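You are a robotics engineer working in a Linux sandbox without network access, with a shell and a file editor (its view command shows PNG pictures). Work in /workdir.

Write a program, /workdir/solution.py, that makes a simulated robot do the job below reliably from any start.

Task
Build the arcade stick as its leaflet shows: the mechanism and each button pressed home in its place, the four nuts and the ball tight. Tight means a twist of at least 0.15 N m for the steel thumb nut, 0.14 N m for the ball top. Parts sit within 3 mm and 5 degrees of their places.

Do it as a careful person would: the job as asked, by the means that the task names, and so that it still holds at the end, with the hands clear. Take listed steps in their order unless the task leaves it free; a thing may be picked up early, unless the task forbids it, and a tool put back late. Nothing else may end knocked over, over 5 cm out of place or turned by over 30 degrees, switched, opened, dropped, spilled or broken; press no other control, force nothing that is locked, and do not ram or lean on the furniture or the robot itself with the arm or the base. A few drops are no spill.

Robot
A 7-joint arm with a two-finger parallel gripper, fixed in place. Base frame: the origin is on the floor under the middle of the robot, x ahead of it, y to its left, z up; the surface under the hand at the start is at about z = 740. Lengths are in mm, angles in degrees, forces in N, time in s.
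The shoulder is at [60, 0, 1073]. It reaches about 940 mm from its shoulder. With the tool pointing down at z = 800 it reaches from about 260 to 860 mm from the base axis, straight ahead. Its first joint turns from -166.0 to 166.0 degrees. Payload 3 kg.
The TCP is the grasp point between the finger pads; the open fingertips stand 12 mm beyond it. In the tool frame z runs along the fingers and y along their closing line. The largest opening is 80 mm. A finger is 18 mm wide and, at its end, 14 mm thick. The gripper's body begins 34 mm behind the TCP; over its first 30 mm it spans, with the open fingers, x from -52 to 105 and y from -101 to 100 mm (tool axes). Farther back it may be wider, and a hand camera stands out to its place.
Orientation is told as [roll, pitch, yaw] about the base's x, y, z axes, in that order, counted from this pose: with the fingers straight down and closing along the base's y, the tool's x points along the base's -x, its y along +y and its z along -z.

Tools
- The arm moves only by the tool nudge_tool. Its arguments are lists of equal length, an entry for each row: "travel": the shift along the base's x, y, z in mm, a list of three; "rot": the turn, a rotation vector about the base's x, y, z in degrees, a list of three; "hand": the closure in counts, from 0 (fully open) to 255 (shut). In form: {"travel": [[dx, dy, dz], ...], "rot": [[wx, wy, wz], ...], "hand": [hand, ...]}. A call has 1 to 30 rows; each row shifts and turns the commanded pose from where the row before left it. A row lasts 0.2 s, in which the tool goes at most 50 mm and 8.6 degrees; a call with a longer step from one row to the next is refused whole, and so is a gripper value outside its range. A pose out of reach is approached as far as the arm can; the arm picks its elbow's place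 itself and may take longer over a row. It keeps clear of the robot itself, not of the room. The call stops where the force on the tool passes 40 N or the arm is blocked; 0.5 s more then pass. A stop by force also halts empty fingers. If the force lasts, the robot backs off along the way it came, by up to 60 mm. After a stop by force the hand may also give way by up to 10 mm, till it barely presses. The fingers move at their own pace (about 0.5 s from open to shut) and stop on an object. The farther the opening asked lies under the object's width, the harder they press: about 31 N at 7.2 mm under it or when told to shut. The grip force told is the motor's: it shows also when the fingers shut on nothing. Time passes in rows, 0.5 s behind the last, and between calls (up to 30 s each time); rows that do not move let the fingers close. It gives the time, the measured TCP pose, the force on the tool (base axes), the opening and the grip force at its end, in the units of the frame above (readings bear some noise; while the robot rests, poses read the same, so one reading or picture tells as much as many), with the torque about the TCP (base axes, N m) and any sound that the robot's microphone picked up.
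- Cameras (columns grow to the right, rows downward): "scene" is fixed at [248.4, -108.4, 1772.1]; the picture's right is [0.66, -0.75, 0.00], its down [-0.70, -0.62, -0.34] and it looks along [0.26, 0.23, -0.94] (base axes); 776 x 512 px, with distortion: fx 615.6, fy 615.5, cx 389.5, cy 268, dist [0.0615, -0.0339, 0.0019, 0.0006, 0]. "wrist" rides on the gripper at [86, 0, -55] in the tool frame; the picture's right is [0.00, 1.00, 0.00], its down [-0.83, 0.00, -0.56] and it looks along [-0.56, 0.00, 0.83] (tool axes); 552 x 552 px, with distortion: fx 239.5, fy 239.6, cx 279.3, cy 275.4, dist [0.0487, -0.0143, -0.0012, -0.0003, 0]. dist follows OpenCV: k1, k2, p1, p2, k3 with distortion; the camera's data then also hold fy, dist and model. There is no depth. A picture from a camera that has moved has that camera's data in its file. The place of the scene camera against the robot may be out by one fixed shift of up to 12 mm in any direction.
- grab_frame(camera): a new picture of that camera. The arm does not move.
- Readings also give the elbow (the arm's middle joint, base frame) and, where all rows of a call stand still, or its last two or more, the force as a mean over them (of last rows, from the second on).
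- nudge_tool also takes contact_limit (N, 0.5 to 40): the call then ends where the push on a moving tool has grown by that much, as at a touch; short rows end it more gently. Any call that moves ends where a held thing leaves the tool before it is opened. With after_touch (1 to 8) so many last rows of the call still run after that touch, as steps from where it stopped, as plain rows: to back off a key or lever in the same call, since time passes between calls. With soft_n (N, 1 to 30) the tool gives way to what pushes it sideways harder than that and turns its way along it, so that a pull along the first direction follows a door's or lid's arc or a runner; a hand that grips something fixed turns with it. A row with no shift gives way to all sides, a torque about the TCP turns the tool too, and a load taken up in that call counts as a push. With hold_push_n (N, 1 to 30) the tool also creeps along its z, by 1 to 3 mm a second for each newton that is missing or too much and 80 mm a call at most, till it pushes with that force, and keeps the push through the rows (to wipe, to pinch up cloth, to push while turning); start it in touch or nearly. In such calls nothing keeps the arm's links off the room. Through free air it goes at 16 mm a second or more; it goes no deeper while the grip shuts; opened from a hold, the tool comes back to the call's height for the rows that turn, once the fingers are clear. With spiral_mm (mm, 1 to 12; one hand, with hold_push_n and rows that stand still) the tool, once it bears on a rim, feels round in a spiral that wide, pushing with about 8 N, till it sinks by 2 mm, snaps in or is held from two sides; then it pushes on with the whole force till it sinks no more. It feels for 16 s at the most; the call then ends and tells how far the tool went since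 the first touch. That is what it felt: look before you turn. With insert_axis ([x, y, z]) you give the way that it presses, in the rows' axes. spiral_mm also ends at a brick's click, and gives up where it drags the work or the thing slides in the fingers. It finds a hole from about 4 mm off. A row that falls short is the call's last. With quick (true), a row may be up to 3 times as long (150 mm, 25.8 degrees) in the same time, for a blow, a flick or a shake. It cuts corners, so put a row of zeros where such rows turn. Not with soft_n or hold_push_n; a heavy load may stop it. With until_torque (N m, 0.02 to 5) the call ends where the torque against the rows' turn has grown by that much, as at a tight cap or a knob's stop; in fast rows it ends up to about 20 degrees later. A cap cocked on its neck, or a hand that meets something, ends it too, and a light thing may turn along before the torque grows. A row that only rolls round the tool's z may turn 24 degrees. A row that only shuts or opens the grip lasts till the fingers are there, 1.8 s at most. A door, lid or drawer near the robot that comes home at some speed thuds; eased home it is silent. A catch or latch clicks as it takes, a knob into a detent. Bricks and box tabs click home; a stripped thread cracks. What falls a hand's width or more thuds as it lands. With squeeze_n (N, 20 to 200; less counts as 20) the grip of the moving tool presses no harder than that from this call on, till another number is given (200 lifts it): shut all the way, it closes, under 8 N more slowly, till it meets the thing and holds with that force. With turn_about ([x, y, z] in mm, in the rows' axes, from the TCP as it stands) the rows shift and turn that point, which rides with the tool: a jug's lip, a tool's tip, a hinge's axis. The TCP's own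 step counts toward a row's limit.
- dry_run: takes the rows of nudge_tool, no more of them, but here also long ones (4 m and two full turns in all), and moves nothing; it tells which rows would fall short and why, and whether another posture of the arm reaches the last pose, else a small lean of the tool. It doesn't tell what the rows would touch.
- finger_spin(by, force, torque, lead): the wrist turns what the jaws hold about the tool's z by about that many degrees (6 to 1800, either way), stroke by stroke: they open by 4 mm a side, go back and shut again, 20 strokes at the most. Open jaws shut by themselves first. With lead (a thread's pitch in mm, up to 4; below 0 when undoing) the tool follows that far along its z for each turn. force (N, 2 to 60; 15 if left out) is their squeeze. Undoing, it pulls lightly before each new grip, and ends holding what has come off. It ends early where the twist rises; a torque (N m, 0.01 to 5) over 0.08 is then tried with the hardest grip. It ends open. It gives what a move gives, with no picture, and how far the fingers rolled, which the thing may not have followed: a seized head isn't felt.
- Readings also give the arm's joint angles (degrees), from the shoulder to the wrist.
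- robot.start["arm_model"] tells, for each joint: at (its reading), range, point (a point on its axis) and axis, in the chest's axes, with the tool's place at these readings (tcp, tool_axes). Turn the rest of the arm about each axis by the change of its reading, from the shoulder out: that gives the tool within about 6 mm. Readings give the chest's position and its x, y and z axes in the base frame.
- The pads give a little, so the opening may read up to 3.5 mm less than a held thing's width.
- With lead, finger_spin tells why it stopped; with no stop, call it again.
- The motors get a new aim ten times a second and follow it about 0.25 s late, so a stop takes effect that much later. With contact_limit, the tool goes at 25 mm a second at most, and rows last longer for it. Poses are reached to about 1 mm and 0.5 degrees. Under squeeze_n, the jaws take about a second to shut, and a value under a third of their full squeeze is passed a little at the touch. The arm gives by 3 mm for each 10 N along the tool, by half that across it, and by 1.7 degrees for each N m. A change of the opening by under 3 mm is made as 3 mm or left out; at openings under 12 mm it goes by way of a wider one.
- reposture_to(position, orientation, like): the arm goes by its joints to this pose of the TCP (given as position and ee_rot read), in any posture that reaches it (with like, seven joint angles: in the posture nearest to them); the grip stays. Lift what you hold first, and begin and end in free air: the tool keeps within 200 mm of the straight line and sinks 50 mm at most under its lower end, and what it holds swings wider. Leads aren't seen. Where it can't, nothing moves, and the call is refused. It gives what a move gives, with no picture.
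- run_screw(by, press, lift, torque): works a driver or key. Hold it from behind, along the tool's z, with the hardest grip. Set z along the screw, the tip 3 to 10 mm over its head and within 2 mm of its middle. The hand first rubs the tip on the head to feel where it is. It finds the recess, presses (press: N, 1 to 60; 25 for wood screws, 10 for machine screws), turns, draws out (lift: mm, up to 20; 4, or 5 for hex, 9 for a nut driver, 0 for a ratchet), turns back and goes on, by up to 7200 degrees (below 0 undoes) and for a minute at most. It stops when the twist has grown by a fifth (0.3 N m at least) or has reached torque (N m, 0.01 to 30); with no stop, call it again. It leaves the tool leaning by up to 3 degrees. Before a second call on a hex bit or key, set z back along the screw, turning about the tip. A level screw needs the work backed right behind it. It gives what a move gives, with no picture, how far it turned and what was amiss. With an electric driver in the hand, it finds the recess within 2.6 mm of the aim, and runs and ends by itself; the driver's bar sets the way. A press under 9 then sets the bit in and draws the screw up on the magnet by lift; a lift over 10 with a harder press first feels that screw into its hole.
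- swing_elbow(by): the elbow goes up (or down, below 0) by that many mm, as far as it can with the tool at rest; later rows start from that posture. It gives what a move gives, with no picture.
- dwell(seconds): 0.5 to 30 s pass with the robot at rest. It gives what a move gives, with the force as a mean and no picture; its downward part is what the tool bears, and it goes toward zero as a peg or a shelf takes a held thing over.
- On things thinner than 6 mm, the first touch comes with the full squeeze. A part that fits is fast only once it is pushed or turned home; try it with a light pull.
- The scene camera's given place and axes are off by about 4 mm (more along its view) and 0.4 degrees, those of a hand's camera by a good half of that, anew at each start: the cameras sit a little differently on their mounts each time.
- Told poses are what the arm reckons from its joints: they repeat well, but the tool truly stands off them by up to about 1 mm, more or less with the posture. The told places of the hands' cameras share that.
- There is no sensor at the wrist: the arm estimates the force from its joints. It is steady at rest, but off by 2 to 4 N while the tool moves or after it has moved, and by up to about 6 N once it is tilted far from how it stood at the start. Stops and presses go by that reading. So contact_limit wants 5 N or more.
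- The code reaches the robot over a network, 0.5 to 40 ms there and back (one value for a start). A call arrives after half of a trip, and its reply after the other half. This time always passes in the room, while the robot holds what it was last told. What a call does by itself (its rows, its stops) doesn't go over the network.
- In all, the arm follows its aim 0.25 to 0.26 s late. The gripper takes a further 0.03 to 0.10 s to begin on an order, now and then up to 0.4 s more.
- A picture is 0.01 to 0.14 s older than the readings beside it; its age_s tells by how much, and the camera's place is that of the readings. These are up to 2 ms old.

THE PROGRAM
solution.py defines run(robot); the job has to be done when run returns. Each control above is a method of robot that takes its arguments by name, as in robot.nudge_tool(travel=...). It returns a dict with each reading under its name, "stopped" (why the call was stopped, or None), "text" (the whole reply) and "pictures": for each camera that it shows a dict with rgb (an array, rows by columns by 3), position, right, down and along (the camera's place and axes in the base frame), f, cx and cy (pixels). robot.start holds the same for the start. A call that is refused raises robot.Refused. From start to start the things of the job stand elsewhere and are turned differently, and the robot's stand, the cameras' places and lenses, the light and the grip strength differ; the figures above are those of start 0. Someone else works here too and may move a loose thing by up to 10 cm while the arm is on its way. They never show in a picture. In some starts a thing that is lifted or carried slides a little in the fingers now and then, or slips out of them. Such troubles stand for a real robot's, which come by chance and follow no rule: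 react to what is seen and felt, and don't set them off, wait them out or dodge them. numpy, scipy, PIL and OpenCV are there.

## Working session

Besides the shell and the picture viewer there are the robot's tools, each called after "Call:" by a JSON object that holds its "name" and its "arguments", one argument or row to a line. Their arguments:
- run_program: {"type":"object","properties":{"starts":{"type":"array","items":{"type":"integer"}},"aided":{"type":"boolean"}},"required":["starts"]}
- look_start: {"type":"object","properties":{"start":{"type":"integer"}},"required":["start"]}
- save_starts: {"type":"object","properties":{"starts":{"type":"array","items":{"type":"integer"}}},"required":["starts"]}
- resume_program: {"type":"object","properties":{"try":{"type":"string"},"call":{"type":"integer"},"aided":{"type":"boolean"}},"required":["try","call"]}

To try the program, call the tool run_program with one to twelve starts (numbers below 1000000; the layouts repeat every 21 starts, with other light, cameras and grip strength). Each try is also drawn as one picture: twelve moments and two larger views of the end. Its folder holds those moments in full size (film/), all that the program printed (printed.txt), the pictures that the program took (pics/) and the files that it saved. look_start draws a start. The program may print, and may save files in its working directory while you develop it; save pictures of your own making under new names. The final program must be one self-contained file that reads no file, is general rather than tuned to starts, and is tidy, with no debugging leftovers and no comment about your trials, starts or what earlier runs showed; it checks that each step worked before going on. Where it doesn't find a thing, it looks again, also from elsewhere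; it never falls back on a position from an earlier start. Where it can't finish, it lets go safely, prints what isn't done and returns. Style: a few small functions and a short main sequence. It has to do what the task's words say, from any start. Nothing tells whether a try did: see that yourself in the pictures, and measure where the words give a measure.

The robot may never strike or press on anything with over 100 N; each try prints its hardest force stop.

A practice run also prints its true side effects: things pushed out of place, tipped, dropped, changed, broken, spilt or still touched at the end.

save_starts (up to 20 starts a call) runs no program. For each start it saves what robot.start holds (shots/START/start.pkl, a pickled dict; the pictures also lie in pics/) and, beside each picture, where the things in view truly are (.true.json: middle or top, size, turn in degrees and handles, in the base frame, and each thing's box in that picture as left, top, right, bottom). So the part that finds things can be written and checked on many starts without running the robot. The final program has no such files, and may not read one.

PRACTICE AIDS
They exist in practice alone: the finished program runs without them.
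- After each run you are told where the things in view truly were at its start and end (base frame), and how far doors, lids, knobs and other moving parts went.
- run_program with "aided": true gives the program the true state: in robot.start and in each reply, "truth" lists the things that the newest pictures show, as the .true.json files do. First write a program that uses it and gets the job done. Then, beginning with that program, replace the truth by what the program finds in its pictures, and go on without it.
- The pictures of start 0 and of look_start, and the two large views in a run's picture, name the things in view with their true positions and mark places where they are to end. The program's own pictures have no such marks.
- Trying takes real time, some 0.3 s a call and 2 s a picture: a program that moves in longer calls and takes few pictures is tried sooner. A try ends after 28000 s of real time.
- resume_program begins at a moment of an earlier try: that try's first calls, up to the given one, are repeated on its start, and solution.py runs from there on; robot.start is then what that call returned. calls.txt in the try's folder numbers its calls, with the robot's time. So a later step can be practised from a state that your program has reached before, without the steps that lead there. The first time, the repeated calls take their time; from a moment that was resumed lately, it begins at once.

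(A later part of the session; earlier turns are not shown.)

```bash
cd /workdir; cat dev/src/30_shapes.py dev/src/35_parts.py dev/src/40_sight.py
```

```text
# Ranges of hue, saturation and brightness, measured against the picture's white.
COLOURS = {
    "red": (-16, 16, 0.62, 2, 0.10, 9), "yellow": (40, 66, 0.58, 2, 0.30, 9), "green": (100, 170, 0.42, 2, 0.10, 9),
    "blue": (215, 250, 0.66, 2, 0.12, 9), "white": (-400, 400, -1, 0.24, 0.55, 9), "black": (-400, 400, -1, 0.52, -1, 0.44),
    "steel": (-400, 400, -1, 0.30, 0.33, 9), "dark": (-400, 400, -1, 0.40, -1, 0.62), "mat": (188, 216, 0.28, 0.72, 0.25, 9),
    "jet": (-400, 400, -1, 0.60, -1, 0.22), "pink": (-35, 2, 0.22, 0.62, 0.40, 9), "wood": (24, 50, 0.28, 0.85, 0.25, 9)}
SHADES = list(COLOURS)


def unit(vectors):
    return vectors / (np.linalg.norm(vectors, axis=-1, keepdims=True) + 1e-12)


def table(*columns):
    return np.hstack([np.broadcast_to(column, (len(columns[0]), np.shape(column)[-1])) for column in columns])


def stations(start, end, gap):
    count = max(1, int(round(np.linalg.norm(np.subtract(end, start)) / gap)))
    return start + (np.arange(count)[:, None] + 0.5) / count * np.subtract(end, start)


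class Shape:
    """A part's looks in its own frame. Rows of faces: point, normal, area, colour. Rows of edges: point,
    direction, the normals on both sides, and 1 where the edge shows even within the outline."""

    def __init__(self, faces=(), edges=(), solids=()):
        self.faces = np.vstack([np.zeros((0, 8)), *faces])
        self.edges = np.vstack([np.zeros((0, 13)), *edges])
        self.solids = list(solids)

    def __add__(self, other):
        return Shape([self.faces, other.faces], [self.edges, other.edges], self.solids + other.solids)

    def above(self, height):
        return Shape([self.faces[self.faces[:, 2] >= height]], [self.edges[self.edges[:, 2] >= height]], self.solids)

    def in_sight(self, points, eye):
        way = points[:, None] + np.arange(0, 60, 1.9)[:, None] * unit(eye - points)[:, None]
        return ~np.any([solid(way).any(1) for solid in self.solids] + [np.zeros(len(points))], axis=0)

    def faces_from(self, eye, count):
        facing = (unit(eye - self.faces[:, :3]) * self.faces[:, 3:6]).sum(1)
        share = np.cumsum(np.maximum(facing - 0.15, 0) * self.faces[:, 6])
        faces = self.faces[np.searchsorted(share, stations([0], share[-1:], share[-1] / count + 1e-9)[:, 0])]
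        return faces[self.in_sight(faces[:, :3] + 0.5 * faces[:, 3:6], eye)]

    def edges_from(self, eye, count):
        sight = eye - self.edges[:, :3]
        one, other = (sight * self.edges[:, 6:9]).sum(1) > 0, (sight * self.edges[:, 9:12]).sum(1) > 0
        edges = self.edges[(one != other) | (one & (self.edges[:, 12] > 0))]
        edges = edges[np.linspace(0, len(edges) - 1, min(count, len(edges))).astype(int)]
        return edges[self.in_sight(edges[:, :3] + 0.7 * unit(edges[:, 6:9] + edges[:, 9:12]), eye)]


def lathe(*profile, shiny=False):
    """A round solid. The profile runs from the foot outwards and up: (radius, height, colour from there on).
    Where a shiny one has no colour, it mirrors what is round it and shows no outline."""
    corners, faces, edges = np.array([corner[:2] for corner in profile], float), [], []
    steps = unit(np.diff(corners, axis=0))
    normals = steps[:, ::-1] * [1, -1] * [[bool(colour) or not shiny] for _, _, colour in profile[:-1]]

    def swept(pair, count, offset=0.0):
        angles = np.radians((np.arange(count) + offset) * 360 / count)
        return np.c_[pair[0] * np.cos(angles), pair[0] * np.sin(angles), np.full(count, pair[1])]

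    for i, (radius, _, colour) in enumerate(profile[:-1]):
        before, count = profile[i - 1][2] if i else None, int(radius * 3) + 12
        if radius and (colour or before):
            edges.append(table(swept(corners[i], count), np.cross(UP, swept((1, 0), count)),
                               swept(normals[i - 1], count), swept(normals[i], count), [colour != before]))
        for spot in stations(corners[i], corners[i + 1], 2.0) if colour else []:
            faces.append(table(swept(spot, 47), swept(normals[i], 47), [spot[0] * 0.27, SHADES.index(colour)]))
            edges.append(table(swept(spot, 47), swept(steps[i], 47), swept(normals[i], 47, -0.5),
                               swept(normals[i], 47, 0.5), [0]))
    section = cv2.fillPoly(np.zeros((512, 128), np.uint8), [np.int32(corners * 4 + [0, 4])], 1)
    return Shape(faces, edges, [lambda p: section[np.clip(p[..., 2] * 4 + 4, 0, 511).astype(int),
                                                  np.minimum(np.hypot(p[..., 0], p[..., 1]) * 4, 127).astype(int)]])


def slab(half_x, half_y, bottom, top, colour=None, x=0.0, y=0.0, gap=2.5):
    """A box whose outline shows, and its faces where they have a colour."""
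    middle, half = np.array([x, y, (top + bottom) / 2]), np.array([half_x, half_y, (top - bottom) / 2])
    faces, edges = [], []
    for a, b, c in (np.roll(np.eye(3), i, 0) for i in range(3)):
        for u, v in ((b, c), (-b, c), (b, -c), (-b, -c)):
            corner = middle + half * (u + v)
            edges.append(table(stations(corner - 0.92 * half * a, corner + 0.92 * half * a, gap), a, u, v, [0]))
        grid = (stations(-half * b, half * b, gap)[:, None] + stations(-half * c, half * c, gap)).reshape(-1, 3)
        for side in (a, -a) if colour else ():
            faces.append(table(middle + grid + half * side, side, [gap ** 2, SHADES.index(colour)]))
    return Shape(faces, edges, [lambda p: (np.abs(p - middle) < half).all(-1)])


def drawn(corners, height, colour=None, gap=2.5, closed=True):
    """A line that shows on a level face, with the colour that it encloses."""
    corners = np.c_[corners, np.full(len(corners), height)]
    sides = list(zip(corners, np.roll(corners, -1, 0)))[:None if closed else -1]
    middle = corners.mean(0)
    faces = [table(middle + 0.5 * (corners - middle), UP, [30.0, SHADES.index(colour)])] if colour else []
    return Shape(faces, [table(stations(a, b, gap), unit(b - a), UP, UP, [1]) for a, b in sides])


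def ring(x, y, radius, height):
    corners = [heading(angle)[:2] for angle in np.linspace(0, 360, int(radius * 2) + 10, endpoint=False)]
    return drawn([x, y] + 1.01 * radius * np.array(corners), height, gap=9.0)


def patch(x, y, half_x, half_y, height, colour, gap):
    """A level face of one colour."""
    grid = stations([-half_x, 0, 0], [half_x, 0, 0], gap)[:, None] + stations([0, -half_y, 0], [0, half_y, 0], gap)
    return Shape([table(grid.reshape(-1, 3) + [x, y, height], UP, [10.0, SHADES.index(colour)])])


def button_shape(colour, body, flange):
    switch = lathe((0, 6, "black"), (3.5, 6, None), (0, 8.5, None)).faces
    switch[:, 6] *= 8       # it alone tells the underside from the top, so it counts for more than its size
    return Shape([switch]) + lathe(
        (0, 8.5, None), (body - 1.3, 8.5, colour), (body, 10.5, colour), (body, 25.5, colour), (flange, 25.5, colour),
        (flange, 28.9, colour), (flange - 1.1, 30, colour), (body - 2.1, 30, colour), (body - 2.1, 34, colour), (0, 34, None))


def ball_shape():
    arc = [(17.5 * np.sin(a), 15.5 - 17.5 * np.cos(a), "red") for a in np.radians(np.linspace(27.7, 180, 18))]
    return lathe((0, 0, "red"), *arc)


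def artwork_shape():
    """The panel's outline and arrows: what still shows of it when it is fitted out."""
    shape = slab(136, 93, 0, 4, "dark", gap=7.0)
    for angle in range(0, 360, 45):
        arrow = np.array([(29.2, -5.4, 0), (41.1, 0, 0), (29.2, 5.4, 0)]) @ turn(angle * UP).T
        shape += drawn(arrow[:, :2] + STICK, 4, "white", gap=4.0)
    return shape


def panel_shape():
    holes = [(*STICK, 11), *[(x, y, 3.75) for x, y in STUDS],
             *[(x, y, 12.3 if colour == "white" else 15.3) for colour, x, y in BUTTON_HOLES]]
    return sum((ring(x, y, radius, 4) for x, y, radius in holes), artwork_shape())


def case_shape():
    shape = patch(0, 0, 60, 30, FLOOR, "dark", 15)
    for side in (1, -1):
        shape += patch(0, side * 80.5, 125, 1, RIM, "wood", 5) + patch(side * 125.5, 0, 1, 80, RIM, "wood", 5)
        for x, y in ((126, 85.2), (98, 75.7)):
            shape += drawn([(-x, side * y), (x, side * y)], RIM, gap=5.0, closed=False)
        for x, y in ((130.2, 81), (120.7, 53)):
            shape += drawn([(side * x, -y), (side * x, y)], RIM, gap=5.0, closed=False)
    return shape


KIT = (patch(0, -150, 420, 40, MAT, "mat", 25) + patch(290, 105, 130, 20, MAT, "mat", 25)
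       + patch(293, 27, 112, 49, 21, "pink", 15) + patch(-298, 32, 125, 85, 39, "dark", 30)
       + patch(0, -80, 125, 1, RIM, "wood", 12) + patch(0, 80, 125, 1, RIM, "wood", 12))
CASE, ARTWORK = case_shape(), artwork_shape()
LEAFLET = (drawn([(-210, 90), (-210, 0), (210, 0), (210, 90)], 0, gap=8.0, closed=False)
           + drawn([(76, 11), (175, 11), (175, 79), (76, 79)], 0) + patch(125, 20, 42, 5, 0, "dark", 8)
           + patch(100, 68, 16, 5, 0, "dark", 8) + patch(-25, 70, 12, 4, 0, "dark", 8)
           + patch(62, 45, 6, 30, 0, "white", 12) + patch(187, 45, 6, 30, 0, "white", 12))
STUD = lathe((0, 0, None), (3, 0, "steel"), (3, 6.5, "steel"), (0, 6.5, None))
SHAFT = lathe((0, 0, None), (6.5, 0, "black"), (6.5, 26, "black"), (4.5, 26, None), (4.5, 27, None), (3, 27, "steel"),
              (3, 34, "steel"), (0, 34, None))      # with its sleeve, over the washer


def attitudes(tilt, step, spin=0.0, sweep=360):
    """The axes of a part at this tilt, all the way round."""
    return [turn(angle * UP) @ turn([0, tilt, 0]) @ turn(spin * UP) for angle in range(0, sweep, step)]


@dataclass(eq=False)
class Part:
    name: str
    colour: str
    shape: Shape
    grip: tuple             # where the TCP takes it from above
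    width: float            # what the fingers hold there
    lying: float = 90.0     # its tilt when it lies on its side
    waist: float = None     # the height on its axis at which it is taken when it doesn't stand
    leeway: float = 0.0     # the tilt from which it still falls upright
    perch: float = None     # the height of the stand on which it comes
    yaws: tuple = None      # the tool's yaws that suit it, each with the height that it adds; any, for a round part
    rests: list = None      # the attitudes in which it can lie
    reversible: bool = False
    spare: float = 12.0     # how much wider the fingers open
    squeeze: float = 200.0
    sure: float = 0.66      # the match from which a close look counts as having found it

    def __post_init__(self):
        self.body = np.vstack([self.shape.edges[::len(self.shape.edges) // 150 + 1, :3], [0, 0, 0]])
        self.height, self.radius = self.body[:, 2].max(), np.hypot(*self.body[:, :2].T).max()
        faces = self.shape.faces[self.shape.faces[:, 7] == SHADES.index(self.colour)]
        self.middle = np.average(faces[:, :3], axis=0, weights=faces[:, 6]) * UP
        if self.rests is None:
            self.rests = [np.eye(3)] + (attitudes(90, 15, sweep=180) if self.reversible else
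                                        [turn([180, 0, 0])] + attitudes(self.lying, 20))

    def resting(self, axes, point, height):
        foot = point - axes @ self.middle
        return Place([*foot[:2], height - (self.body @ axes[2]).min()], axes)

    def blocks(self, place):
        """The obstacles that it makes, in layers from the top down."""
        points = place.at(self.body)
        top, depth, result = points[:, 2].max(), np.ptp(points[:, 2]), []
        upper = 0.35 if self.yaws and place.tilt > 60 else 0.5
        levels = top - depth * (np.array([0, upper, 1]) if self.waist else np.linspace(0, 1, int(depth / 14) + 3))
        for height, bottom in zip(levels, levels[1:]):
            layer = points[points[:, 2] > bottom - 0.01]
            (x, y), sides, angle = cv2.minAreaRect(np.float32(layer[:, :2]))
            radius = min(sides) / 2 * (0.1 if self.yaws else max(0.3, abs(place.axes[2, 2])))
            result.append(block(x, y, sides[0] / 2 - radius, sides[1] / 2 - radius, height, angle, radius))
        return result


MECHANISM = Part(
    "joystick mechanism", "black",
    slab(45, 25.7, 0, 2.4) + slab(24.5, 24.3, 2.4, 30, "black") + ring(36, 0, 2.8, 2.4) + ring(-36, 0, 2.8, 2.4)
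    + lathe((0, 30, None), (14.5, 30, "steel"), (14.5, 35, "steel"), (4.5, 35, "steel"), (4.5, 77, None),
            (3, 77, "steel"), (3, 84, None), (0, 84, None)),
    (0, 0, 62), 9, lying=95, waist=57, yaws=((0, 0), (90, 0), (180, 0), (270, 0)), spare=20,
    rests=attitudes(0, 10, sweep=180) + attitudes(95, 10, spin=90) + attitudes(116, 15))
BOARD = Part(
    "encoder board", "green",
    slab(42, 23, 0, 1.6, "green") + slab(7.3, 8, 1.6, 13, "steel") + ring(34, 0, 2.6, 1.6) + ring(-34, 0, 2.6, 1.6)
    + slab(31, 2.3, 1.6, 7.5, "steel", y=19) + slab(31, 2.3, 1.6, 7.5, "steel", y=-19),
    (0, 0, 16.5), 16, perch=23, yaws=((90, 0), (270, 0), (0, 4.5), (180, 4.5)), rests=attitudes(0, 6, sweep=180))
PANEL = Part("control panel", "dark", panel_shape(), (6, -67.7, 6), 50.6, perch=35, yaws=((180, 0), (180, 5.5)), spare=11,
             rests=attitudes(0, 3))
NUT = Part("thumb nut", "steel",
           lathe((3, 0, "steel"), (6, 0, None), (6, 3, "steel"), (10, 3, None), (10, 11, "steel"), (3, 11, None), (3, 0, None),
                 shiny=True),
           (0, 0, 15), 20, waist=7, leeway=30, squeeze=20, sure=0.84)
BUTTONS = {colour: Part(colour + " button", colour, button_shape(colour, body, flange), (0, 0, 34), 2 * flange,
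                        lying=84, waist=25, perch=13)
           for colours, body, flange in ((("red", "yellow", "green", "blue"), 14.5, 16.4), (["white"], 11.5, 13.8))
           for colour in colours}
SLEEVE = Part("shaft sleeve", "black", lathe((0, 0, "black"), (6.5, 0, "black"), (6.5, 40, "black"), (0, 40, None)),
              (0, 0, 38), 13, waist=30, reversible=True, sure=0.78)
WASHER = Part("dust washer", "white", lathe((7, 0, "white"), (19, 0, None), (19, 2, "white"), (7, 2, None), (7, 0, None)),
              (0, 0, 9), 38, perch=23, rests=[np.eye(3)], reversible=True)
BALL = Part("ball top", "red", ball_shape(), (0, 0, 18.5), 35, waist=15.5, rests=[np.eye(3)])


class View:
    """A picture with its camera. The mount corrects the told place of the camera, in the camera's own axes."""

    def __init__(self, picture, frame, mount=np.zeros(6), hand=None):
        axes = Rotation.from_matrix(np.array([picture[key] for key in ("right", "down", "along")]).T).as_matrix()
        self.told = frame.inverse() @ Place(picture["position"], axes)
        self.set_mount(mount)
        self.focus, self.middle = np.array([picture["f"], picture["fy"]]), np.array([picture["cx"], picture["cy"]])
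        self.distortion, self.size = picture["dist"], np.array(picture["rgb"].shape[1::-1])
        self.image = cv2.GaussianBlur(picture["rgb"].astype(np.float32), (0, 0), 0.6)
        self.free = np.pad(np.ones(self.size[::-1] - 8, np.uint8), 4)
        white = self.image[self.image.sum(2) >= np.median(self.image.sum(2))]
        if hand:
            white = self.cover(*hand)
        self.image *= 200 / np.median(white, axis=0)
        self.shades = self.classify()

    def set_mount(self, mount):
        self.camera = self.told @ Place(mount[:3], turn(mount[3:]))

    def cover(self, tool, width):
        """Rules out what the gripper hides; gives the pixels of its white body."""
        body = self.project(tool.at([13, 0, -35]))[1].astype(int)
        self.free[body - 5:] = 0
        for side in (1, -1):
            for low, high in (((-10, -1, -9), (10, 16, 13)), ((-11, 6, -22), (11, 25, -6)), ((-11, 8, -35), (11, 33, -20))):
                corners = (box_points(low, high, 99) + [0, width / 2, 0]) * [1, side, 1]
                cv2.fillConvexPoly(self.free, cv2.convexHull(np.int32(self.project(tool.at(corners)))), 0)
        return self.image[body + 15:].reshape(-1, 3)

    def classify(self):
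        hue, saturation, brightness = cv2.split(cv2.cvtColor(self.image / 200, cv2.COLOR_RGB2HSV))
        measures = ((hue + 60) % 360 - 60, 8.0), (saturation * np.minimum(1, brightness / 0.2), 0.14), (brightness, 0.14)
        return np.stack([np.prod([np.clip(np.minimum(value - low, high - value) / soft + 0.5, 0, 1)
                                  for (value, soft), low, high in zip(measures, limits[::2], limits[1::2])], axis=0)
                         for limits in COLOURS.values()], axis=-1)

    def project(self, points, mount=None):
        camera = self.camera if mount is None else self.camera @ Place(mount[:3], turn(mount[3:]))
        local = (points - camera.point) @ camera.axes
        x, y = np.moveaxis(local[..., :2] / np.maximum(local[..., 2:], 1e-3), -1, 0)
        k1, k2, p1, p2, k3 = self.distortion
        square = np.minimum(x * x + y * y, 3)
        gain = 1 + square * (k1 + square * (k2 + square * k3)) + 2 * (p1 * y + p2 * x)
        return np.clip(np.stack([x * gain + p2 * square, y * gain + p1 * square], -1) * self.focus + self.middle, -9e3, 9e3)

    def cells(self, pixels):
        return tuple(np.moveaxis(np.clip(pixels + 0.5, 0, self.size - 1).astype(int)[..., ::-1], -1, 0))

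    def eye(self, place):
        return place.inverse().at(self.camera.point)

    def across(self, points, directions):
        """Pixels of edge points, the edges' normals in the picture, and pixels per millimetre there."""
        pixels = self.project(points)
        normals = unit(self.project(points + 0.1 * directions) - pixels)[..., ::-1] * [1, -1]
        return pixels, normals, self.focus[0] / np.abs((points - self.camera.point) @ self.camera.axes[:, 2]).clip(20)

    def find_edges(self, points, directions, reach):
        """The edges next to those expected: their pixels, normals and clearness; NaN where none can be seen."""
        pixels, normals, scale = self.across(points, directions)
        reach = max(2.0, reach * np.median(scale))
        offsets = np.arange(-reach - 1.5, reach + 1.6, 0.25)
        probes = np.float32(pixels[:, None] + offsets[:, None] * normals[:, None])
        profile = cv2.remap(self.image, probes, None, cv2.INTER_LINEAR)
        slope, offsets = np.linalg.norm(profile[:, 4:] - profile[:, :-4], axis=-1), offsets[4:-4]
        left, here, right = slope[:, :-4], slope[:, 2:-2], slope[:, 4:]
        peaks = here * ((here >= slope[:, 1:-3]) & (here >= slope[:, 3:-1]))
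        best = np.arange(len(points)), np.argmax(peaks * np.exp(-0.5 * (offsets / reach) ** 2), 1)
        offset = offsets[best[1]] + np.clip((left - right) / (4 * (left + right - 2 * here) - 1e-6), -0.5, 0.5)[best]
        clearness = np.where(self.free[self.cells(pixels)], np.clip((peaks[best] - 3) / 14, 0, 1), np.nan)
        return pixels + offset[:, None] * normals, normals, clearness


def colour_match(shape, view, place, shifts, count=90):
    """For each shift of the place: the summed match of the faces' colours, and the number of them in view."""
    faces = shape.faces_from(view.eye(place), count)
    cells = view.cells(view.project(place.at(faces[:, :3]) + shifts[:, None]))
    return np.array([(view.shades[(*cells, faces[:, 7].astype(int))] * view.free[cells]).sum(1), view.free[cells].sum(1)])


def edge_match(shape, view, place, shifts, slack, count=90):
    edges = shape.edges_from(view.eye(place), count)
    points = place.at(edges[:, :3])
    _, normals, scale = view.across(points, edges[:, 3:6] @ place.axes.T)
    pixels, aside = view.project(points + shifts[:, None]), normals * np.maximum(1.2, slack * scale)[:, None]
    step = view.image[view.cells(pixels + aside)] - view.image[view.cells(pixels - aside)]
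    contrast, free = np.abs(step).sum(-1), view.free[view.cells(pixels)]
    return np.array([(free * contrast / (contrast + 45)).sum(1), free.sum(1)])


def stands_out(shape, views, place):
    """How far the shape's outline parts it from what lies around it, from 0 to 1."""
    total = sum(edge_match(Shape([], [shape.edges * np.r_[np.ones(12), 0]], shape.solids), view, place, np.zeros((1, 3)), 2.5)
                for view in views)[:, 0]
    return 1.3 * total[0] / (total[1] + 5)


def rough_match(shape, views, place, shifts, slack):
    colours = sum(colour_match(shape, view, place, shifts) for view in views)
    edges = sum(edge_match(shape, view, place, shifts, slack) for view in views)
    return (colours[0] / (colours[1] + 15) + edges[0] / (edges[1] + 15)) / 2


def search(shape, views, places, span, step, keep=1, along=(0, 1)):
    """Slides each of the places over a grid along these axes; gives those that match best, each at its best spot."""
    grid = np.array(list(product(np.arange(-span, span + 0.1, step), repeat=len(along))))
    shifts = grid[np.linalg.norm(grid, axis=1) <= 1.1 * span] @ np.eye(3)[list(along)]
    matches = np.array([rough_match(shape, views, place, shifts, 0.6 * step) for place in places])
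    return [Place(places[i].point + shifts[matches[i].argmax()], places[i].axes) for i in np.argsort(-matches.max(1))[:keep]]


def fit(shape, views, place, slack, reaches=(3.0, 2.0, 1.2, 1.0), count=260):
    """Moves a place till the shape's edges lie on those in the pictures. The slack tells how far it is likely to be
    out: shifts, turns, and six more numbers to correct the mount too. Gives place, match (0 to 1) and mount."""
    slack, change = np.r_[slack, np.zeros(12 - len(slack))], np.zeros(12)
    pivot, basis = place.at(shape.edges[:, :3].mean(0)), np.diag(slack)[slack > 0]
    for reach in reaches:
        now, seen = place.moved(change, pivot), []
        for view in views:
            edges = shape.edges_from(view.eye(now), count)
            if len(edges):
                seen.append((view, edges[:, :3], *view.find_edges(now.at(edges[:, :3]), edges[:, 3:6] @ now.axes.T, reach)))
        clearness = np.concatenate([row[4] for row in seen] + [[]])
        if np.isfinite(clearness).sum() < 12:
            return place, 0.0, change[6:]

        def misfit(trial):
            return np.concatenate([((view.project(place.moved(trial, pivot).at(points), trial[6:]) - found) * normals).sum(1)
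                                   for view, points, found, normals, _ in seen])

        start = error = misfit(change)
        slopes = np.array([(misfit(change + 1e-3 * row) - start) * 1e3 for row in basis]).T
        for softness in np.array([2.0, 1.0, 0.6, 0.5, 0.5]) * max(reach, 1.0):
            weights = np.nan_to_num(clearness) / (1 + (error / softness) ** 2) * 100 / np.isfinite(clearness).sum()
            step = -np.linalg.solve(slopes.T * weights @ slopes + np.eye(len(basis)),
                                    slopes.T @ (weights * start) + change[slack > 0] / slack[slack > 0])
            error = start + slopes @ step
        change = change + step @ basis
    place = place.moved(change, pivot)
    colours = sum(colour_match(shape, view, place, np.zeros((1, 3)), 300) for view in views)[:, 0]
    return place, (colours[0] / (colours[1] + 8) + np.nanmean(clearness / (1 + (error / 1.2) ** 4))) / 2, change[6:]
```

```bash
cd /workdir; cat dev/src/50_bench.py dev/src/60_finding.py
```

```text
Thing = namedtuple("Thing", "part place")


class Bench:
    """The arm at the kit, with what it knows of the parts: loose, in the hand, built in, and still wanted."""

    def __init__(self, robot):
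        self.robot, self.arm, self.mount = robot, Arm(robot), np.zeros(6)
        self.loose, self.held, self.built, self.wanted = [], None, [], [step.part for step in STEPS]
        self.leaflet = block(-20, 254, 280, 100, 310, lean=0.45)     # all the room it may take, till it is measured
        self.taken_at = None    # the pose at which the held part was gripped
        self.placed = []        # the part that was let go at its seat, till it is known to be home
        self.shunned = []       # the poses at which something went wrong
        self.astray = []        # pairs of a part and a point near which it may have fallen
        self.mistaken = []      # the things that a close look did not bear out

    def look(self, frame=Place([0, 0, 0])):
        picture, tool = self.robot.grab_frame(camera="wrist")["pictures"]["wrist"], tool_place(self.arm.pose)
        return View(picture, self.arm.table @ frame, self.mount, (frame.inverse() @ tool, self.arm.width))

    def structure(self):
        return FIXTURES + [self.leaflet] + [b for thing in self.built + self.placed for b in thing.part.blocks(thing.place)]

    def floors(self):
        return GROUND + [thing.part.blocks(thing.place)[0] for thing in self.built if thing.part is PANEL]

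    def ground(self, points, margin=0.0):
        floors = np.array(self.floors())
        return np.where(beside(np.atleast_2d(points), floors) < margin, floors[:, 4:5], 0).max(0)

    def obstacles(self, without=None):
        return self.structure() + [b for thing in self.loose if thing is not without for b in thing.part.blocks(thing.place)]

    def clearance(self, pose, width, blocks, load=None):
        """The room that the hand, its fingers and its load have at this pose, even if the load swings down."""
        tool = tool_place(pose)
        places = [tool @ load.place, (tool @ load.place).tilted_to(0, tool.point)] if load else []
        return gaps(np.vstack([tool.at(HAND), tool.at(finger_points(width)), *[p.at(load.part.body) for p in places]]), blocks).min()

    def mishaps_near(self, pose):
        return sum(np.linalg.norm((pose - other)[:2]) < 25 and np.abs(wrap(pose - other)[3:]).max() < 20 for other in self.shunned)

    def reaches(self, pose):
        room, wrist = self.arm.reach(self.arm.unwound(pose))
        aside = WALL - max(tool_place(pose).at(HAND)[:, 0].max() + 12, wrist[0] + 75)
        return room > 3 and aside > 0 and gaps(wrist[None], GROUND + self.obstacles())[0] > 75

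    def free_above(self, pose, room):
        """The lowest pose over this one that leaves the hand and its load so much room."""
        blocks = GROUND + self.obstacles()
        poses = (raised(pose, rise) for rise in range(0, 300, 5))
        return next((p for p in poses if self.clearance(p, self.arm.width, blocks, self.held) > room), raised(pose, 300))

    def crossing(self, *poses):
        """The poses, raised to the least height at which the hand gets along them."""
        blocks = GROUND + self.obstacles() + [STRAYS] * int(np.linalg.norm((poses[-1] - poses[0])[:2]) > 40)
        way = np.vstack([np.linspace(a, b, int(max(np.linalg.norm((b - a)[:2]) / 15, np.abs(b - a)[3:].max() / 8)) + 2)
                         for a, b in zip(poses, poses[1:])])
        height = way[:, 2].max()
        for pose in way:
            while self.clearance(raised(pose, height - pose[2]), self.arm.width, blocks, self.held) < 10 and height < 500:
                height += 8
        return [raised(pose, height - pose[2]) for pose in poses]

    def turn_towards(self, goal):
        """Takes the hand, upright, over the goal if it reaches there; swivels it to the goal's yaw and the usual posture."""
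        arm, start = self.arm, self.arm.pose
        spot = next((pose[:3] for pose in (goal, start) if np.abs(pose[3:5]).max() < 5
                     or self.reaches(pose_at(pose[:3] + 60 * UP, arm.easy_yaw(pose)))), None)
        if spot is None:
            return
        spot = np.minimum(spot, [WALL - 135, np.inf, np.inf])
        before, after = (pose_at(spot, arm.easy_yaw(spot) + np.clip(pose[5] - arm.easy_yaw(pose), -158, 158))
                         for pose in (start, goal))
        swivel = abs(after[5] - before[5]) > 50 or start[0] > WALL - 135
        above_start, before, after = self.crossing(start, before if swivel else after, after)
        self.go(above_start, before)
        angle, stray = arm.drift(after)
        if angle > 12:
            log('   stray', round(stray)) if stray > 10 else None
            if stray > 3:
                self.go(self.free_above(arm.pose, 10 + 1.5 * stray))
            arm.swivel(raised(after, arm.pose[2] - after[2]))

    def travel(self, goal):
        """Up, across and down to the goal, no higher than the things in the way demand."""
        arm, goal = self.arm, self.arm.unwound(goal)
        if np.linalg.norm((goal - arm.pose)[:2]) > 40 or np.abs(goal - arm.pose)[3:].max() > 20:
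            self.turn_towards(goal)
        self.go(*self.crossing(arm.pose, goal), goal)
        if not arm.is_at(goal):
            arm.settle(goal)
        if not arm.is_at(goal):
            self.shunned.append(goal)
            raise OutOfReach("a pose was out of reach")

    def go(self, *poses):
        if np.abs(np.array(poses) - self.arm.pose).max() > 1 and not self.arm.move(*poses):
            raise Failed(f"a move was stopped: {self.arm.reply['stopped']}")

    def viewpoint(self, point, yaw, height):
        """A free pose above the point, drawn towards the robot where the arm is too short; None if there is none."""
        blocks, inward = GROUND + self.obstacles(), unit((self.arm.table.inverse().point - point) * [1, 1, 0])
        for pull in (0, 25, 50, 75, 100, 130):
            for rise in (0, 15, 30, 45, 60, 80):
                pose = pose_at(point + pull * inward + (height + rise) * UP, yaw)
                if self.clearance(pose, 80, blocks) > 12:
                    break
            if self.reaches(pose) and self.clearance(pose, 80, blocks) > 12:
                return pose
        return None

    def look_from(self, poses):
        views = []
        for pose in poses:
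            if pose is not None:
                with suppress(OutOfReach):
                    self.travel(pose)
                views.append(self.look())
        return views

    def look_round(self, point, height, without=None, turns=(0, 180), skew=0.0, back=0.0):
        """Pictures of a point from several sides, with as little as possible in the way. The hand may stand back."""
        blocks, options = self.obstacles(without), []
        middle = self.arm.easy_yaw(point) - 45 + skew
        for offset in (-90, -60, -120, -30, -150, 0):
            poses = [self.viewpoint(point - back * heading(yaw), yaw, height) for yaw in np.add(turns, middle + offset)]
            lines = [stations(point, tool_place(pose).at([86, 0, -55]), 8.0) for pose in poses if pose is not None]
            options.append((sum(100 + min(12, gaps(line[2:], blocks).min()) for line in lines), poses))
            if options[-1][0] >= 112 * len(turns):
                break
        poses = [self.arm.unwound(pose) for pose in max(options, key=lambda option: option[0])[1] if pose is not None]
        poses.sort(key=lambda pose: pose[5] * np.sign(middle - self.arm.pose[5] + 1e-6))
        if not poses:
            raise OutOfReach("there is no place from which to look")
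        return self.look_from(poses)

    def lay_frame(self, place):
        self.arm.origin, self.arm.angle = self.arm.table.at(place.point * [1, 1, 0]), self.arm.angle + place.yaw


def glimpse_kit(bench):
    """Lays the frame roughly on the kit, as the scene camera shows it; moves the arm aside if that fails."""
    arm = bench.arm
    for swing in (0, -40, 80, -120):
        pose = arm.pose
        arm.move(*[np.r_[turn(angle * UP) @ pose[:3], pose[3:] + [0, 0, angle]] for angle in np.linspace(0, swing, 4)[1:]])
        views = [View(bench.robot.grab_frame(camera="scene")["pictures"]["scene"], arm.table), bench.look()]
        place, = search(KIT, views[:1], [Place([250, 0, 0], axes) for axes in attitudes(0, 8)], 800, 32)
        place, = search(KIT, views, [Place(place.point, turn((place.yaw + a) * UP)) for a in range(-8, 9)], 48, 6)
        if rough_match(KIT, views, place, np.zeros((1, 3)), 1)[0] > 0.25:
            return bench.lay_frame(place)
    raise Failed("the kit is not to be seen")


def fit_mount(views, height):
    """The case's place, its match, and the camera's mount; starts from a guess of how high the case seems to stand."""
    for view in views:
        view.set_mount(np.zeros(6))
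    seen = np.array([search(CASE, [view], [Place(height * UP)], 18, 1.5)[0].point for view in views])
    place = Place(seen.mean(0) * [1, 1, 0])
    mount = np.r_[np.mean([(place.point - point) @ view.camera.axes for point, view in zip(seen, views)], axis=0), 0, 0, 0]
    for reach in (3.0, 2.0, 1.2, 1.0, 1.0):
        for view in views:
            view.set_mount(mount)
        place, match, change = fit(CASE, views, place, (5, 5, 0, 0, 0, 2, 3, 3, 3, 0.5, 0.5, 0.5), (reach,))
        mount = mount + change
    return place, match, mount


def measure_leaflet(bench, views, case):
    """Notes where the leaflet stands, which leans back behind the case."""
    place, = search(LEAFLET, views, [case @ Place([-20, 170, 0], turn([64, 0, 0]))], 90, 4)
    place, match, _ = fit(LEAFLET, views, place, (4, 4, 0, 0, 0, 1.5), (5.0, 3.0, 2.0, 1.2))
    place = case.inverse() @ place
    log('leaflet', round(match, 2), place.point, round(place.yaw, 1))
    if match > 0.55:
        bench.leaflet = block(*(place.point + 96 * heading(place.yaw + 90))[:2], 213, 100, 310, place.yaw, lean=0.45)


def measure_kit(bench):
    """Lays the frame exactly on the case, and learns from the case's rim how the hand's camera sits."""
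    for yaw in (90, 30, 150):
        views = bench.look_from([bench.viewpoint(np.zeros(3), yaw, 250)])
        place, = search(CASE, views, [Place([0, 0, 0], turn(angle * UP)) for angle in range(-8, 9)], 72, 4)
        place, match, _ = fit(CASE, views, place, (9, 9, 0, 0, 0, 3))
        if match > 0.5:
            bench.lay_frame(place)
            break
    else:
        raise Failed("the case is not to be seen")
    yaws = bench.arm.easy_yaw(np.zeros(3)) // 90 * 90 + np.array([-90, 0, 90, 180])
    views = bench.look_from([bench.viewpoint(np.zeros(3), yaw, 125 if yaw % 180 else 195) for yaw in yaws])
    place, match, mount = max((fit_mount(views, height) for height in range(-9, 10, 3)), key=lambda result: result[1])
    log('mount match', round(match, 2))
    if match < 0.6:
        raise Failed("the case could not be measured")
    bench.mount = mount
    measure_leaflet(bench, views, place)
    bench.lay_frame(place)


def follow_case(bench, shape, place):
    """Shifts the frame after the case, which creeps as it is worked on, by a look at something fixed to it."""
    radius = np.hypot(*shape.edges[:, :2].T).max()
    views = bench.look_round(place.at(UP * shape.edges[:, 2].mean()), 45 + 0.6 * radius)
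    seen, = search(shape, views, [Place(rise * UP) @ place for rise in (-1, 0, 1)], 8, 0.8)
    seen, match, _ = fit(shape, views, seen, (1.5, 1.5, 1, 0, 0, 0.7 * (radius > 50)))
    log('  follow', round(match, 2), seen.point - place.point, round(wrap(seen.yaw - place.yaw), 2))
    if match > 0.68:
        bench.lay_frame(seen @ place.inverse())


def showing(bench, views, point, count=3):
    """The nearest of the views that show the point."""
    blocks = bench.structure()
    views = [view for view in views if view.free[view.cells(view.project(point))]
             and gaps(stations(point, view.camera.point, 6.0)[2:], blocks).min() > 0]
    return sorted(views, key=lambda view: np.linalg.norm(view.camera.point - point))[:count]


def colour_map(bench, views, part, covers):
    """The table from above, at the part's height: its points, how far they show the part's colour, and which of
    them are seen at all. The covers, and what they hide, are left out."""
    x, y = np.meshgrid(np.arange(-540, 640, 3.0), np.arange(FRONT, 330, 3.0))
    points = np.c_[x.ravel(), y.ravel(), x.ravel()]
    points[:, 2] = np.maximum(bench.ground(points), part.perch or 0) + min(0.55 * part.height, 30)
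    shades = [SHADES.index(colour) for colour in [part.colour] + ["jet"] * (part.colour == "black")]     # jet shows on dark ground
    total, weights = 0.0, 1e-12
    for view in views:
        cells, rays = view.cells(view.project(points)), view.camera.point - points
        weight = view.free[cells] / np.square(rays).sum(1) ** 1.5
        weight *= points[:, 1] - rays[:, 1] * points[:, 2] / rays[:, 2] > FRONT
        for cover in covers:
            for height in (MAT, cover[4]):
                weight *= beside(points + rays * (height - points[:, 2:]) / rays[:, 2:], [cover])[0] > 2
        total, weights = total + weight * view.shades[cells][:, shades].mean(1), weights + weight
    known = (weights > 1e-9) & (beside(points, [bench.leaflet])[0] > 8)
    return points.reshape(*x.shape, 3), np.float32(known * total / weights).reshape(x.shape), np.float32(known).reshape(x.shape)


def blobs(bench, views, part, covers):
    """The points at which there is a patch of the part's colour and size, the clearest first."""
    points, shade, known = colour_map(bench, views, part, covers)
    size = np.clip(0.5 * part.radius, 6, 60 if part is PANEL else 14) / 3
    inner, outer = (cv2.GaussianBlur(shade, (0, 0), blur) / (cv2.GaussianBlur(known, (0, 0), blur) + 0.2)
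                    for blur in (size, 2.2 * size))
    response = inner - outer
    peaks = (response == cv2.dilate(response, np.ones((9, 9)))) & (response > 0.03)
    return (point for point in points[peaks][np.argsort(-response[peaks])] if showing(bench, views, point))


def flat_votes(view, centre, ways):
    """For each way that the ball's flat may face: how far the dents in the ball's outline speak for it."""
    towards, near = unit(view.camera.point - centre), 17.5 / np.linalg.norm(view.camera.point - centre)
    outward = turn(np.arange(0, 360, 5)[:, None] * towards) @ unit(np.cross(towards, [1, 0, 0]))
    tangents, outward = np.cross(towards, outward), np.sqrt(1 - near ** 2) * outward + near * towards
    found, normals, clearness = view.find_edges(centre + 17.5 * outward, tangents, 2.5)
    whole, inside = view.project(centre + 17.5 * outward), view.project(centre + 16.5 * outward)
    dent = np.nan_to_num(clearness) * ((found - whole) * normals).sum(1) / ((inside - whole) * normals).sum(1)
    closeness = np.maximum(ways @ outward.T, 0.1)
    nearest = closeness.max(1, keepdims=True)
    cut = np.maximum(0, 17.5 - 17.5 * np.cos(np.maximum(0, 0.483 - np.arccos(nearest))) * nearest / closeness)
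    return (cut * (2 * np.clip(dent - np.median(dent), -0.3, 2.5) - cut)).sum(1)


def hole_votes(view, centre, ways):
    """For each way that the ball's flat may face: how far a dark hole in a red rim speaks for it."""
    aside = unit(np.cross(ways, [0.6, 0.8, 0]))
    rim = np.array([x * aside + y * np.cross(ways, aside) for x, y, _ in map(heading, range(0, 360, 45))])
    hole, around = (view.cells(view.project(centre + 15.5 * ways + offset)) for offset in (0, 6 * rim))
    shade = view.image[hole][:, 0] / (np.median(view.image[around][..., 0], axis=0) + 1)
    facing = ways @ unit(view.camera.point - centre) > 0.35
    return facing * view.free[around].min(0) * 15 * np.clip(4 - 5.5 * shade, -0.5, 1.5)


def turned_ball(views, place, lift):
    """The ball's place, turned by its hole or its flat. It stands 2 mm lower on the flat than in any other way,
    so the less lift it shows, the more it takes to believe that it is not upright."""
    ways = np.array([turn(137.508 * k * UP) @ [np.sqrt(1 - z * z), 0, z] for k, z in enumerate(np.linspace(-0.84, 1, 1850))])
    centres = [fit(BALL.shape, [view], place, (2, 2, 2), (2.0, 1.0))[0].at([0, 0, 15.5]) for view in views]
    votes = sum(flat_votes(view, centre, ways) + hole_votes(view, centre, ways) for view, centre in zip(views, centres))
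    best = votes.max()
    log('   ball votes', round(best, 1), round(lift, 1))
    axis = -unit(ways[votes >= best - 0.1 * abs(best)].mean(0)) if best > 24 - 14 * lift else UP
    return Place(place.at([0, 0, 15.5]) - 15.5 * axis, Rotation.align_vectors(axis, UP)[0].as_matrix())


def supports(bench, part, point):
    """The heights on which a part may rest there."""
    return {bench.ground(point, margin)[0] for margin in (-8, 8)} | ({part.perch} - {None})


def hover(bench, part, place):
    """How far the part's lowest point is over the nearest height on which it may rest; below 0 where it is under it."""
    lowest = place.at(part.body)[:, 2].min()
    return min((lowest - height for height in supports(bench, part, place.at(part.middle))), key=abs)


def judged(bench, part, views, place, slack):
    """The part fitted to the pictures from a rough place, and how well it then matches them and the ground."""
    place, match, _ = fit(part.shape, views, place, slack)
    unlikely = 0.04 * np.clip(abs(hover(bench, part, place) - 0.5) - 1, 0, 1.5)
    return Thing(part, place), (2 * match + stands_out(part.shape, views, place)) / 3 - unlikely


def locate(bench, part, views, point, span, guesses=()):
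    """The likeliest ways in which a part rests with its middle near the point, with their matches; the best first."""
    places = [part.resting(axes, point, height) for axes in part.rests for height in supports(bench, part, point)]
    step, fits = max(2.0, span / 7), []
    places = search(part.shape, views, [*places, *guesses], span, step, None)
    best_by_tilt = {round(place.tilt / 20): place for place in places[::-1]}
    for place in dict.fromkeys([*places[:3], *best_by_tilt.values()]):
        if step > 3:
            turned = [place.moved(np.r_[0, 0, 0, 0, 0, angle], place.at(part.middle)) for angle in (-6, -3, 0, 3, 6)]
            place, = search(part.shape, views, turned, 1.5 * step, step / 4)
        fits.append(judged(bench, part, views, place, (4, 4, 1.5, 2, 2, 4)))
    return sorted(fits, key=lambda result: -result[1])


def propped(bench, thing, views):
    """The thing at any height and tilt near its own, as where it has fallen on something, and its match."""
    part, place = thing
    for step in (12, 12, 6, 3):
        turns = np.array(list(product((-step, 0, step), repeat=3))) * min(1, 55 / part.radius)
        turned = [place.moved(np.r_[0, 0, 0, vector], place.at(part.middle)) for vector in turns]
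        place, = search(part.shape, views, turned, step, step / 4, along=(0, 1, 2))
    thing, match = judged(bench, part, views, place, (3, 3, 3, 4, 4, 4))
    return thing, match - 0.04      # with so much freedom, anything matches a little better


def tumbled(bench, part, views, point):
    """The part as it may have come to rest near the point after a fall, leaning any way, and its match."""
    angle, step = min(20, 1100 / part.radius), np.clip(part.radius / 7, 3, 8)
    leans = [np.eye(3)] + [turn(share * angle * heading(side)) for share in (1, 2) for side in range(0, 360, 60 // share)]
    places = [part.resting(lean @ axes, point, height) for lean in leans for axes in part.rests[::len(part.rests) // 30 + 1]
              for height in supports(bench, part, point)]
    guesses = search(part.shape, views, places, 6 * step, step, 5)
    return max((propped(bench, Thing(part, place), views) for place in guesses), key=lambda result: result[1])


def overlap(one, other):
    """Whether two things would take up the same room."""
    return any(beside(a.place.at([a.part.middle]), b.part.blocks(b.place)).min() < 3 for a, b in ((one, other), (other, one)))


def has_room(bench, thing):
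    """Whether the thing is neither a picture on the leaflet nor one of the parts that are built in."""
    return (gaps(thing.place.at([thing.part.middle]), [bench.leaflet])[0] > 0
            and not any(overlap(thing, other) for other in bench.built if not other.part.yaws))


def candidates(bench, views, part, covers, leads):
    """Where the part may lie, with the matches: at so many patches of its colour, and where it has gone astray."""
    patches = list(islice(blobs(bench, views, part, covers), leads))
    astray = [point for other, point in bench.astray if other is part and showing(bench, views, point)]
    found = [locate(bench, part, showing(bench, views, point), point, 8 + 0.45 * part.radius)[0] for point in patches]
    found += [tumbled(bench, part, showing(bench, views, point), point) for point in astray + patches[:5 * bool(astray)]]
    return [(thing, match - 0.05 * sum(other.part is part and overlap(thing, other) for other in bench.mistaken))
            for thing, match in found]


def sort_out(bench, views, parts, covers, leads):
    """Finds the parts in the views, following up so many false leads. Where several would fit in one place,
    they are dealt out so that they match best as a whole."""
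    colours = Counter(part.colour for part in parts + [thing.part for thing in bench.built])
    found = [result for part in dict.fromkeys(parts) for result in candidates(bench, views, part, covers, colours[part.colour] + leads)]
    found.sort(key=lambda result: -result[1])
    FOUND.extend(found)
    gains, picks = np.zeros((len(parts), len(found))), {}
    for (thing, match), (row, part) in product(found, enumerate(parts)):
        if part is thing.part and match > 0.64 and has_room(bench, thing):
            spot = next(i for i, (other, _) in enumerate(found) if overlap(thing, other))
            if (row, spot) not in picks:
                picks[row, spot], gains[row, spot] = thing, match - 0.64
    return [picks[pair] for pair in zip(*linear_sum_assignment(-gains)) if pair in picks]


def stock_in(bench, views, closely):
    """The wanted parts in the views. Unless it is looking closely, it passes over the open case and the loose panel."""
    panels = sort_out(bench, views, [part for part in bench.wanted if part is PANEL], [block(0, 0, 130, 85, RIM)], 3)
    covers = [block(0, 0, 130, 85, RIM), *[PANEL.blocks(thing.place)[0] for thing in panels]] if PANEL in bench.wanted else []
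    others = [part for part in bench.wanted if part is not PANEL]
    return panels + sort_out(bench, views, others, [] if closely else covers, 12 if closely else 3)


def take_stock(bench, closely=False):
    """Looks the table over for all parts that are still wanted; from more sides, and closer, if some don't show."""
    views = [view for x, y in ((-290, -50), (0, -30), (330, 0)) for view in bench.look_round(np.array([x, y, 80.0]), 150)]
    bench.loose = stock_in(bench, views, False)
    log('stock', len(bench.loose), 'missing', [p.name for p in Counter(bench.wanted) - Counter(t.part for t in bench.loose)])
    if closely or len(bench.loose) < len(bench.wanted):
        for x, y in ((430, -110), (400, 110), (140, 70), (-140, 70), (-380, 80), (-380, -130), (-120, -130), (150, -130)):
            with suppress(OutOfReach):
                views += bench.look_round(np.array([x, y, 50.0]), 130, skew=40)
        bench.loose = stock_in(bench, views, True)
        log('stock2', len(bench.loose), 'missing', [p.name for p in Counter(bench.wanted) - Counter(t.part for t in bench.loose)])


def rested(bench, thing, views):
    """The thing at the tilt and height at which it must be if it lies freely, where it shows about those."""
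    part, place = thing
    tilt = min({Place([0, 0, 0], axes).tilt for axes in part.rests}, key=lambda rest: abs(rest - place.tilt))
    if part is BALL:
        place = turned_ball(views, place, hover(bench, part, place.tilted_to(0, place.at([0, 0, 15.5]))))
    elif abs(tilt - place.tilt) < (2 if part.yaws else 6):
        place = fit(part.shape, views, place.tilted_to(tilt, place.at(part.middle)), (2, 2, 2, 0, 0, 3), (1.2, 1.0))[0]
    gap = hover(bench, part, place)
    if abs(gap) < 2.5:
        place = Place(-gap * UP) @ place
    if part.reversible and place.tilt > 120:
        place = place @ Place(part.height * UP, turn([180, 0, 0]))
    return Thing(part, place)


def examine(bench, thing, doubt):
    """The loose thing as it shows from close by, or None. With more doubt, it is seen from other sides."""
    part, point = thing.part, thing.place.at(thing.part.middle)
    if part is BALL:
        bench.arm.open(60)
        views = bench.look_round(point, 35, thing, (0, 90, 180, 270), skew=15 * doubt, back=44)
    else:
        views = bench.look_round(point, 58 + 0.55 * part.radius, thing, skew=15 * doubt)
    fits = locate(bench, part, views, point, 12, [thing.place])
    seen, match = fits[0]
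    if match < part.sure + 0.1:
        seen, match = max([fits[0], *[propped(bench, other, views) for other, _ in fits[:3]]], key=lambda result: result[1])
    log('  examine', part.name, round(fits[0][1], 2), round(match, 2), len(views), show(seen.place), seen.place.at(part.middle) - point)
    rival = {BALL: BUTTONS["red"], BUTTONS["red"]: BALL}.get(part)
    if match < part.sure - 0.04 * doubt or rival in bench.wanted and locate(bench, rival, views, point, 12)[0][1] > match:
        bench.mistaken.append(thing)
        return None
    seen = rested(bench, seen, views)
    bench.loose = [seen if other is thing else other for other in bench.loose]
    return seen
```

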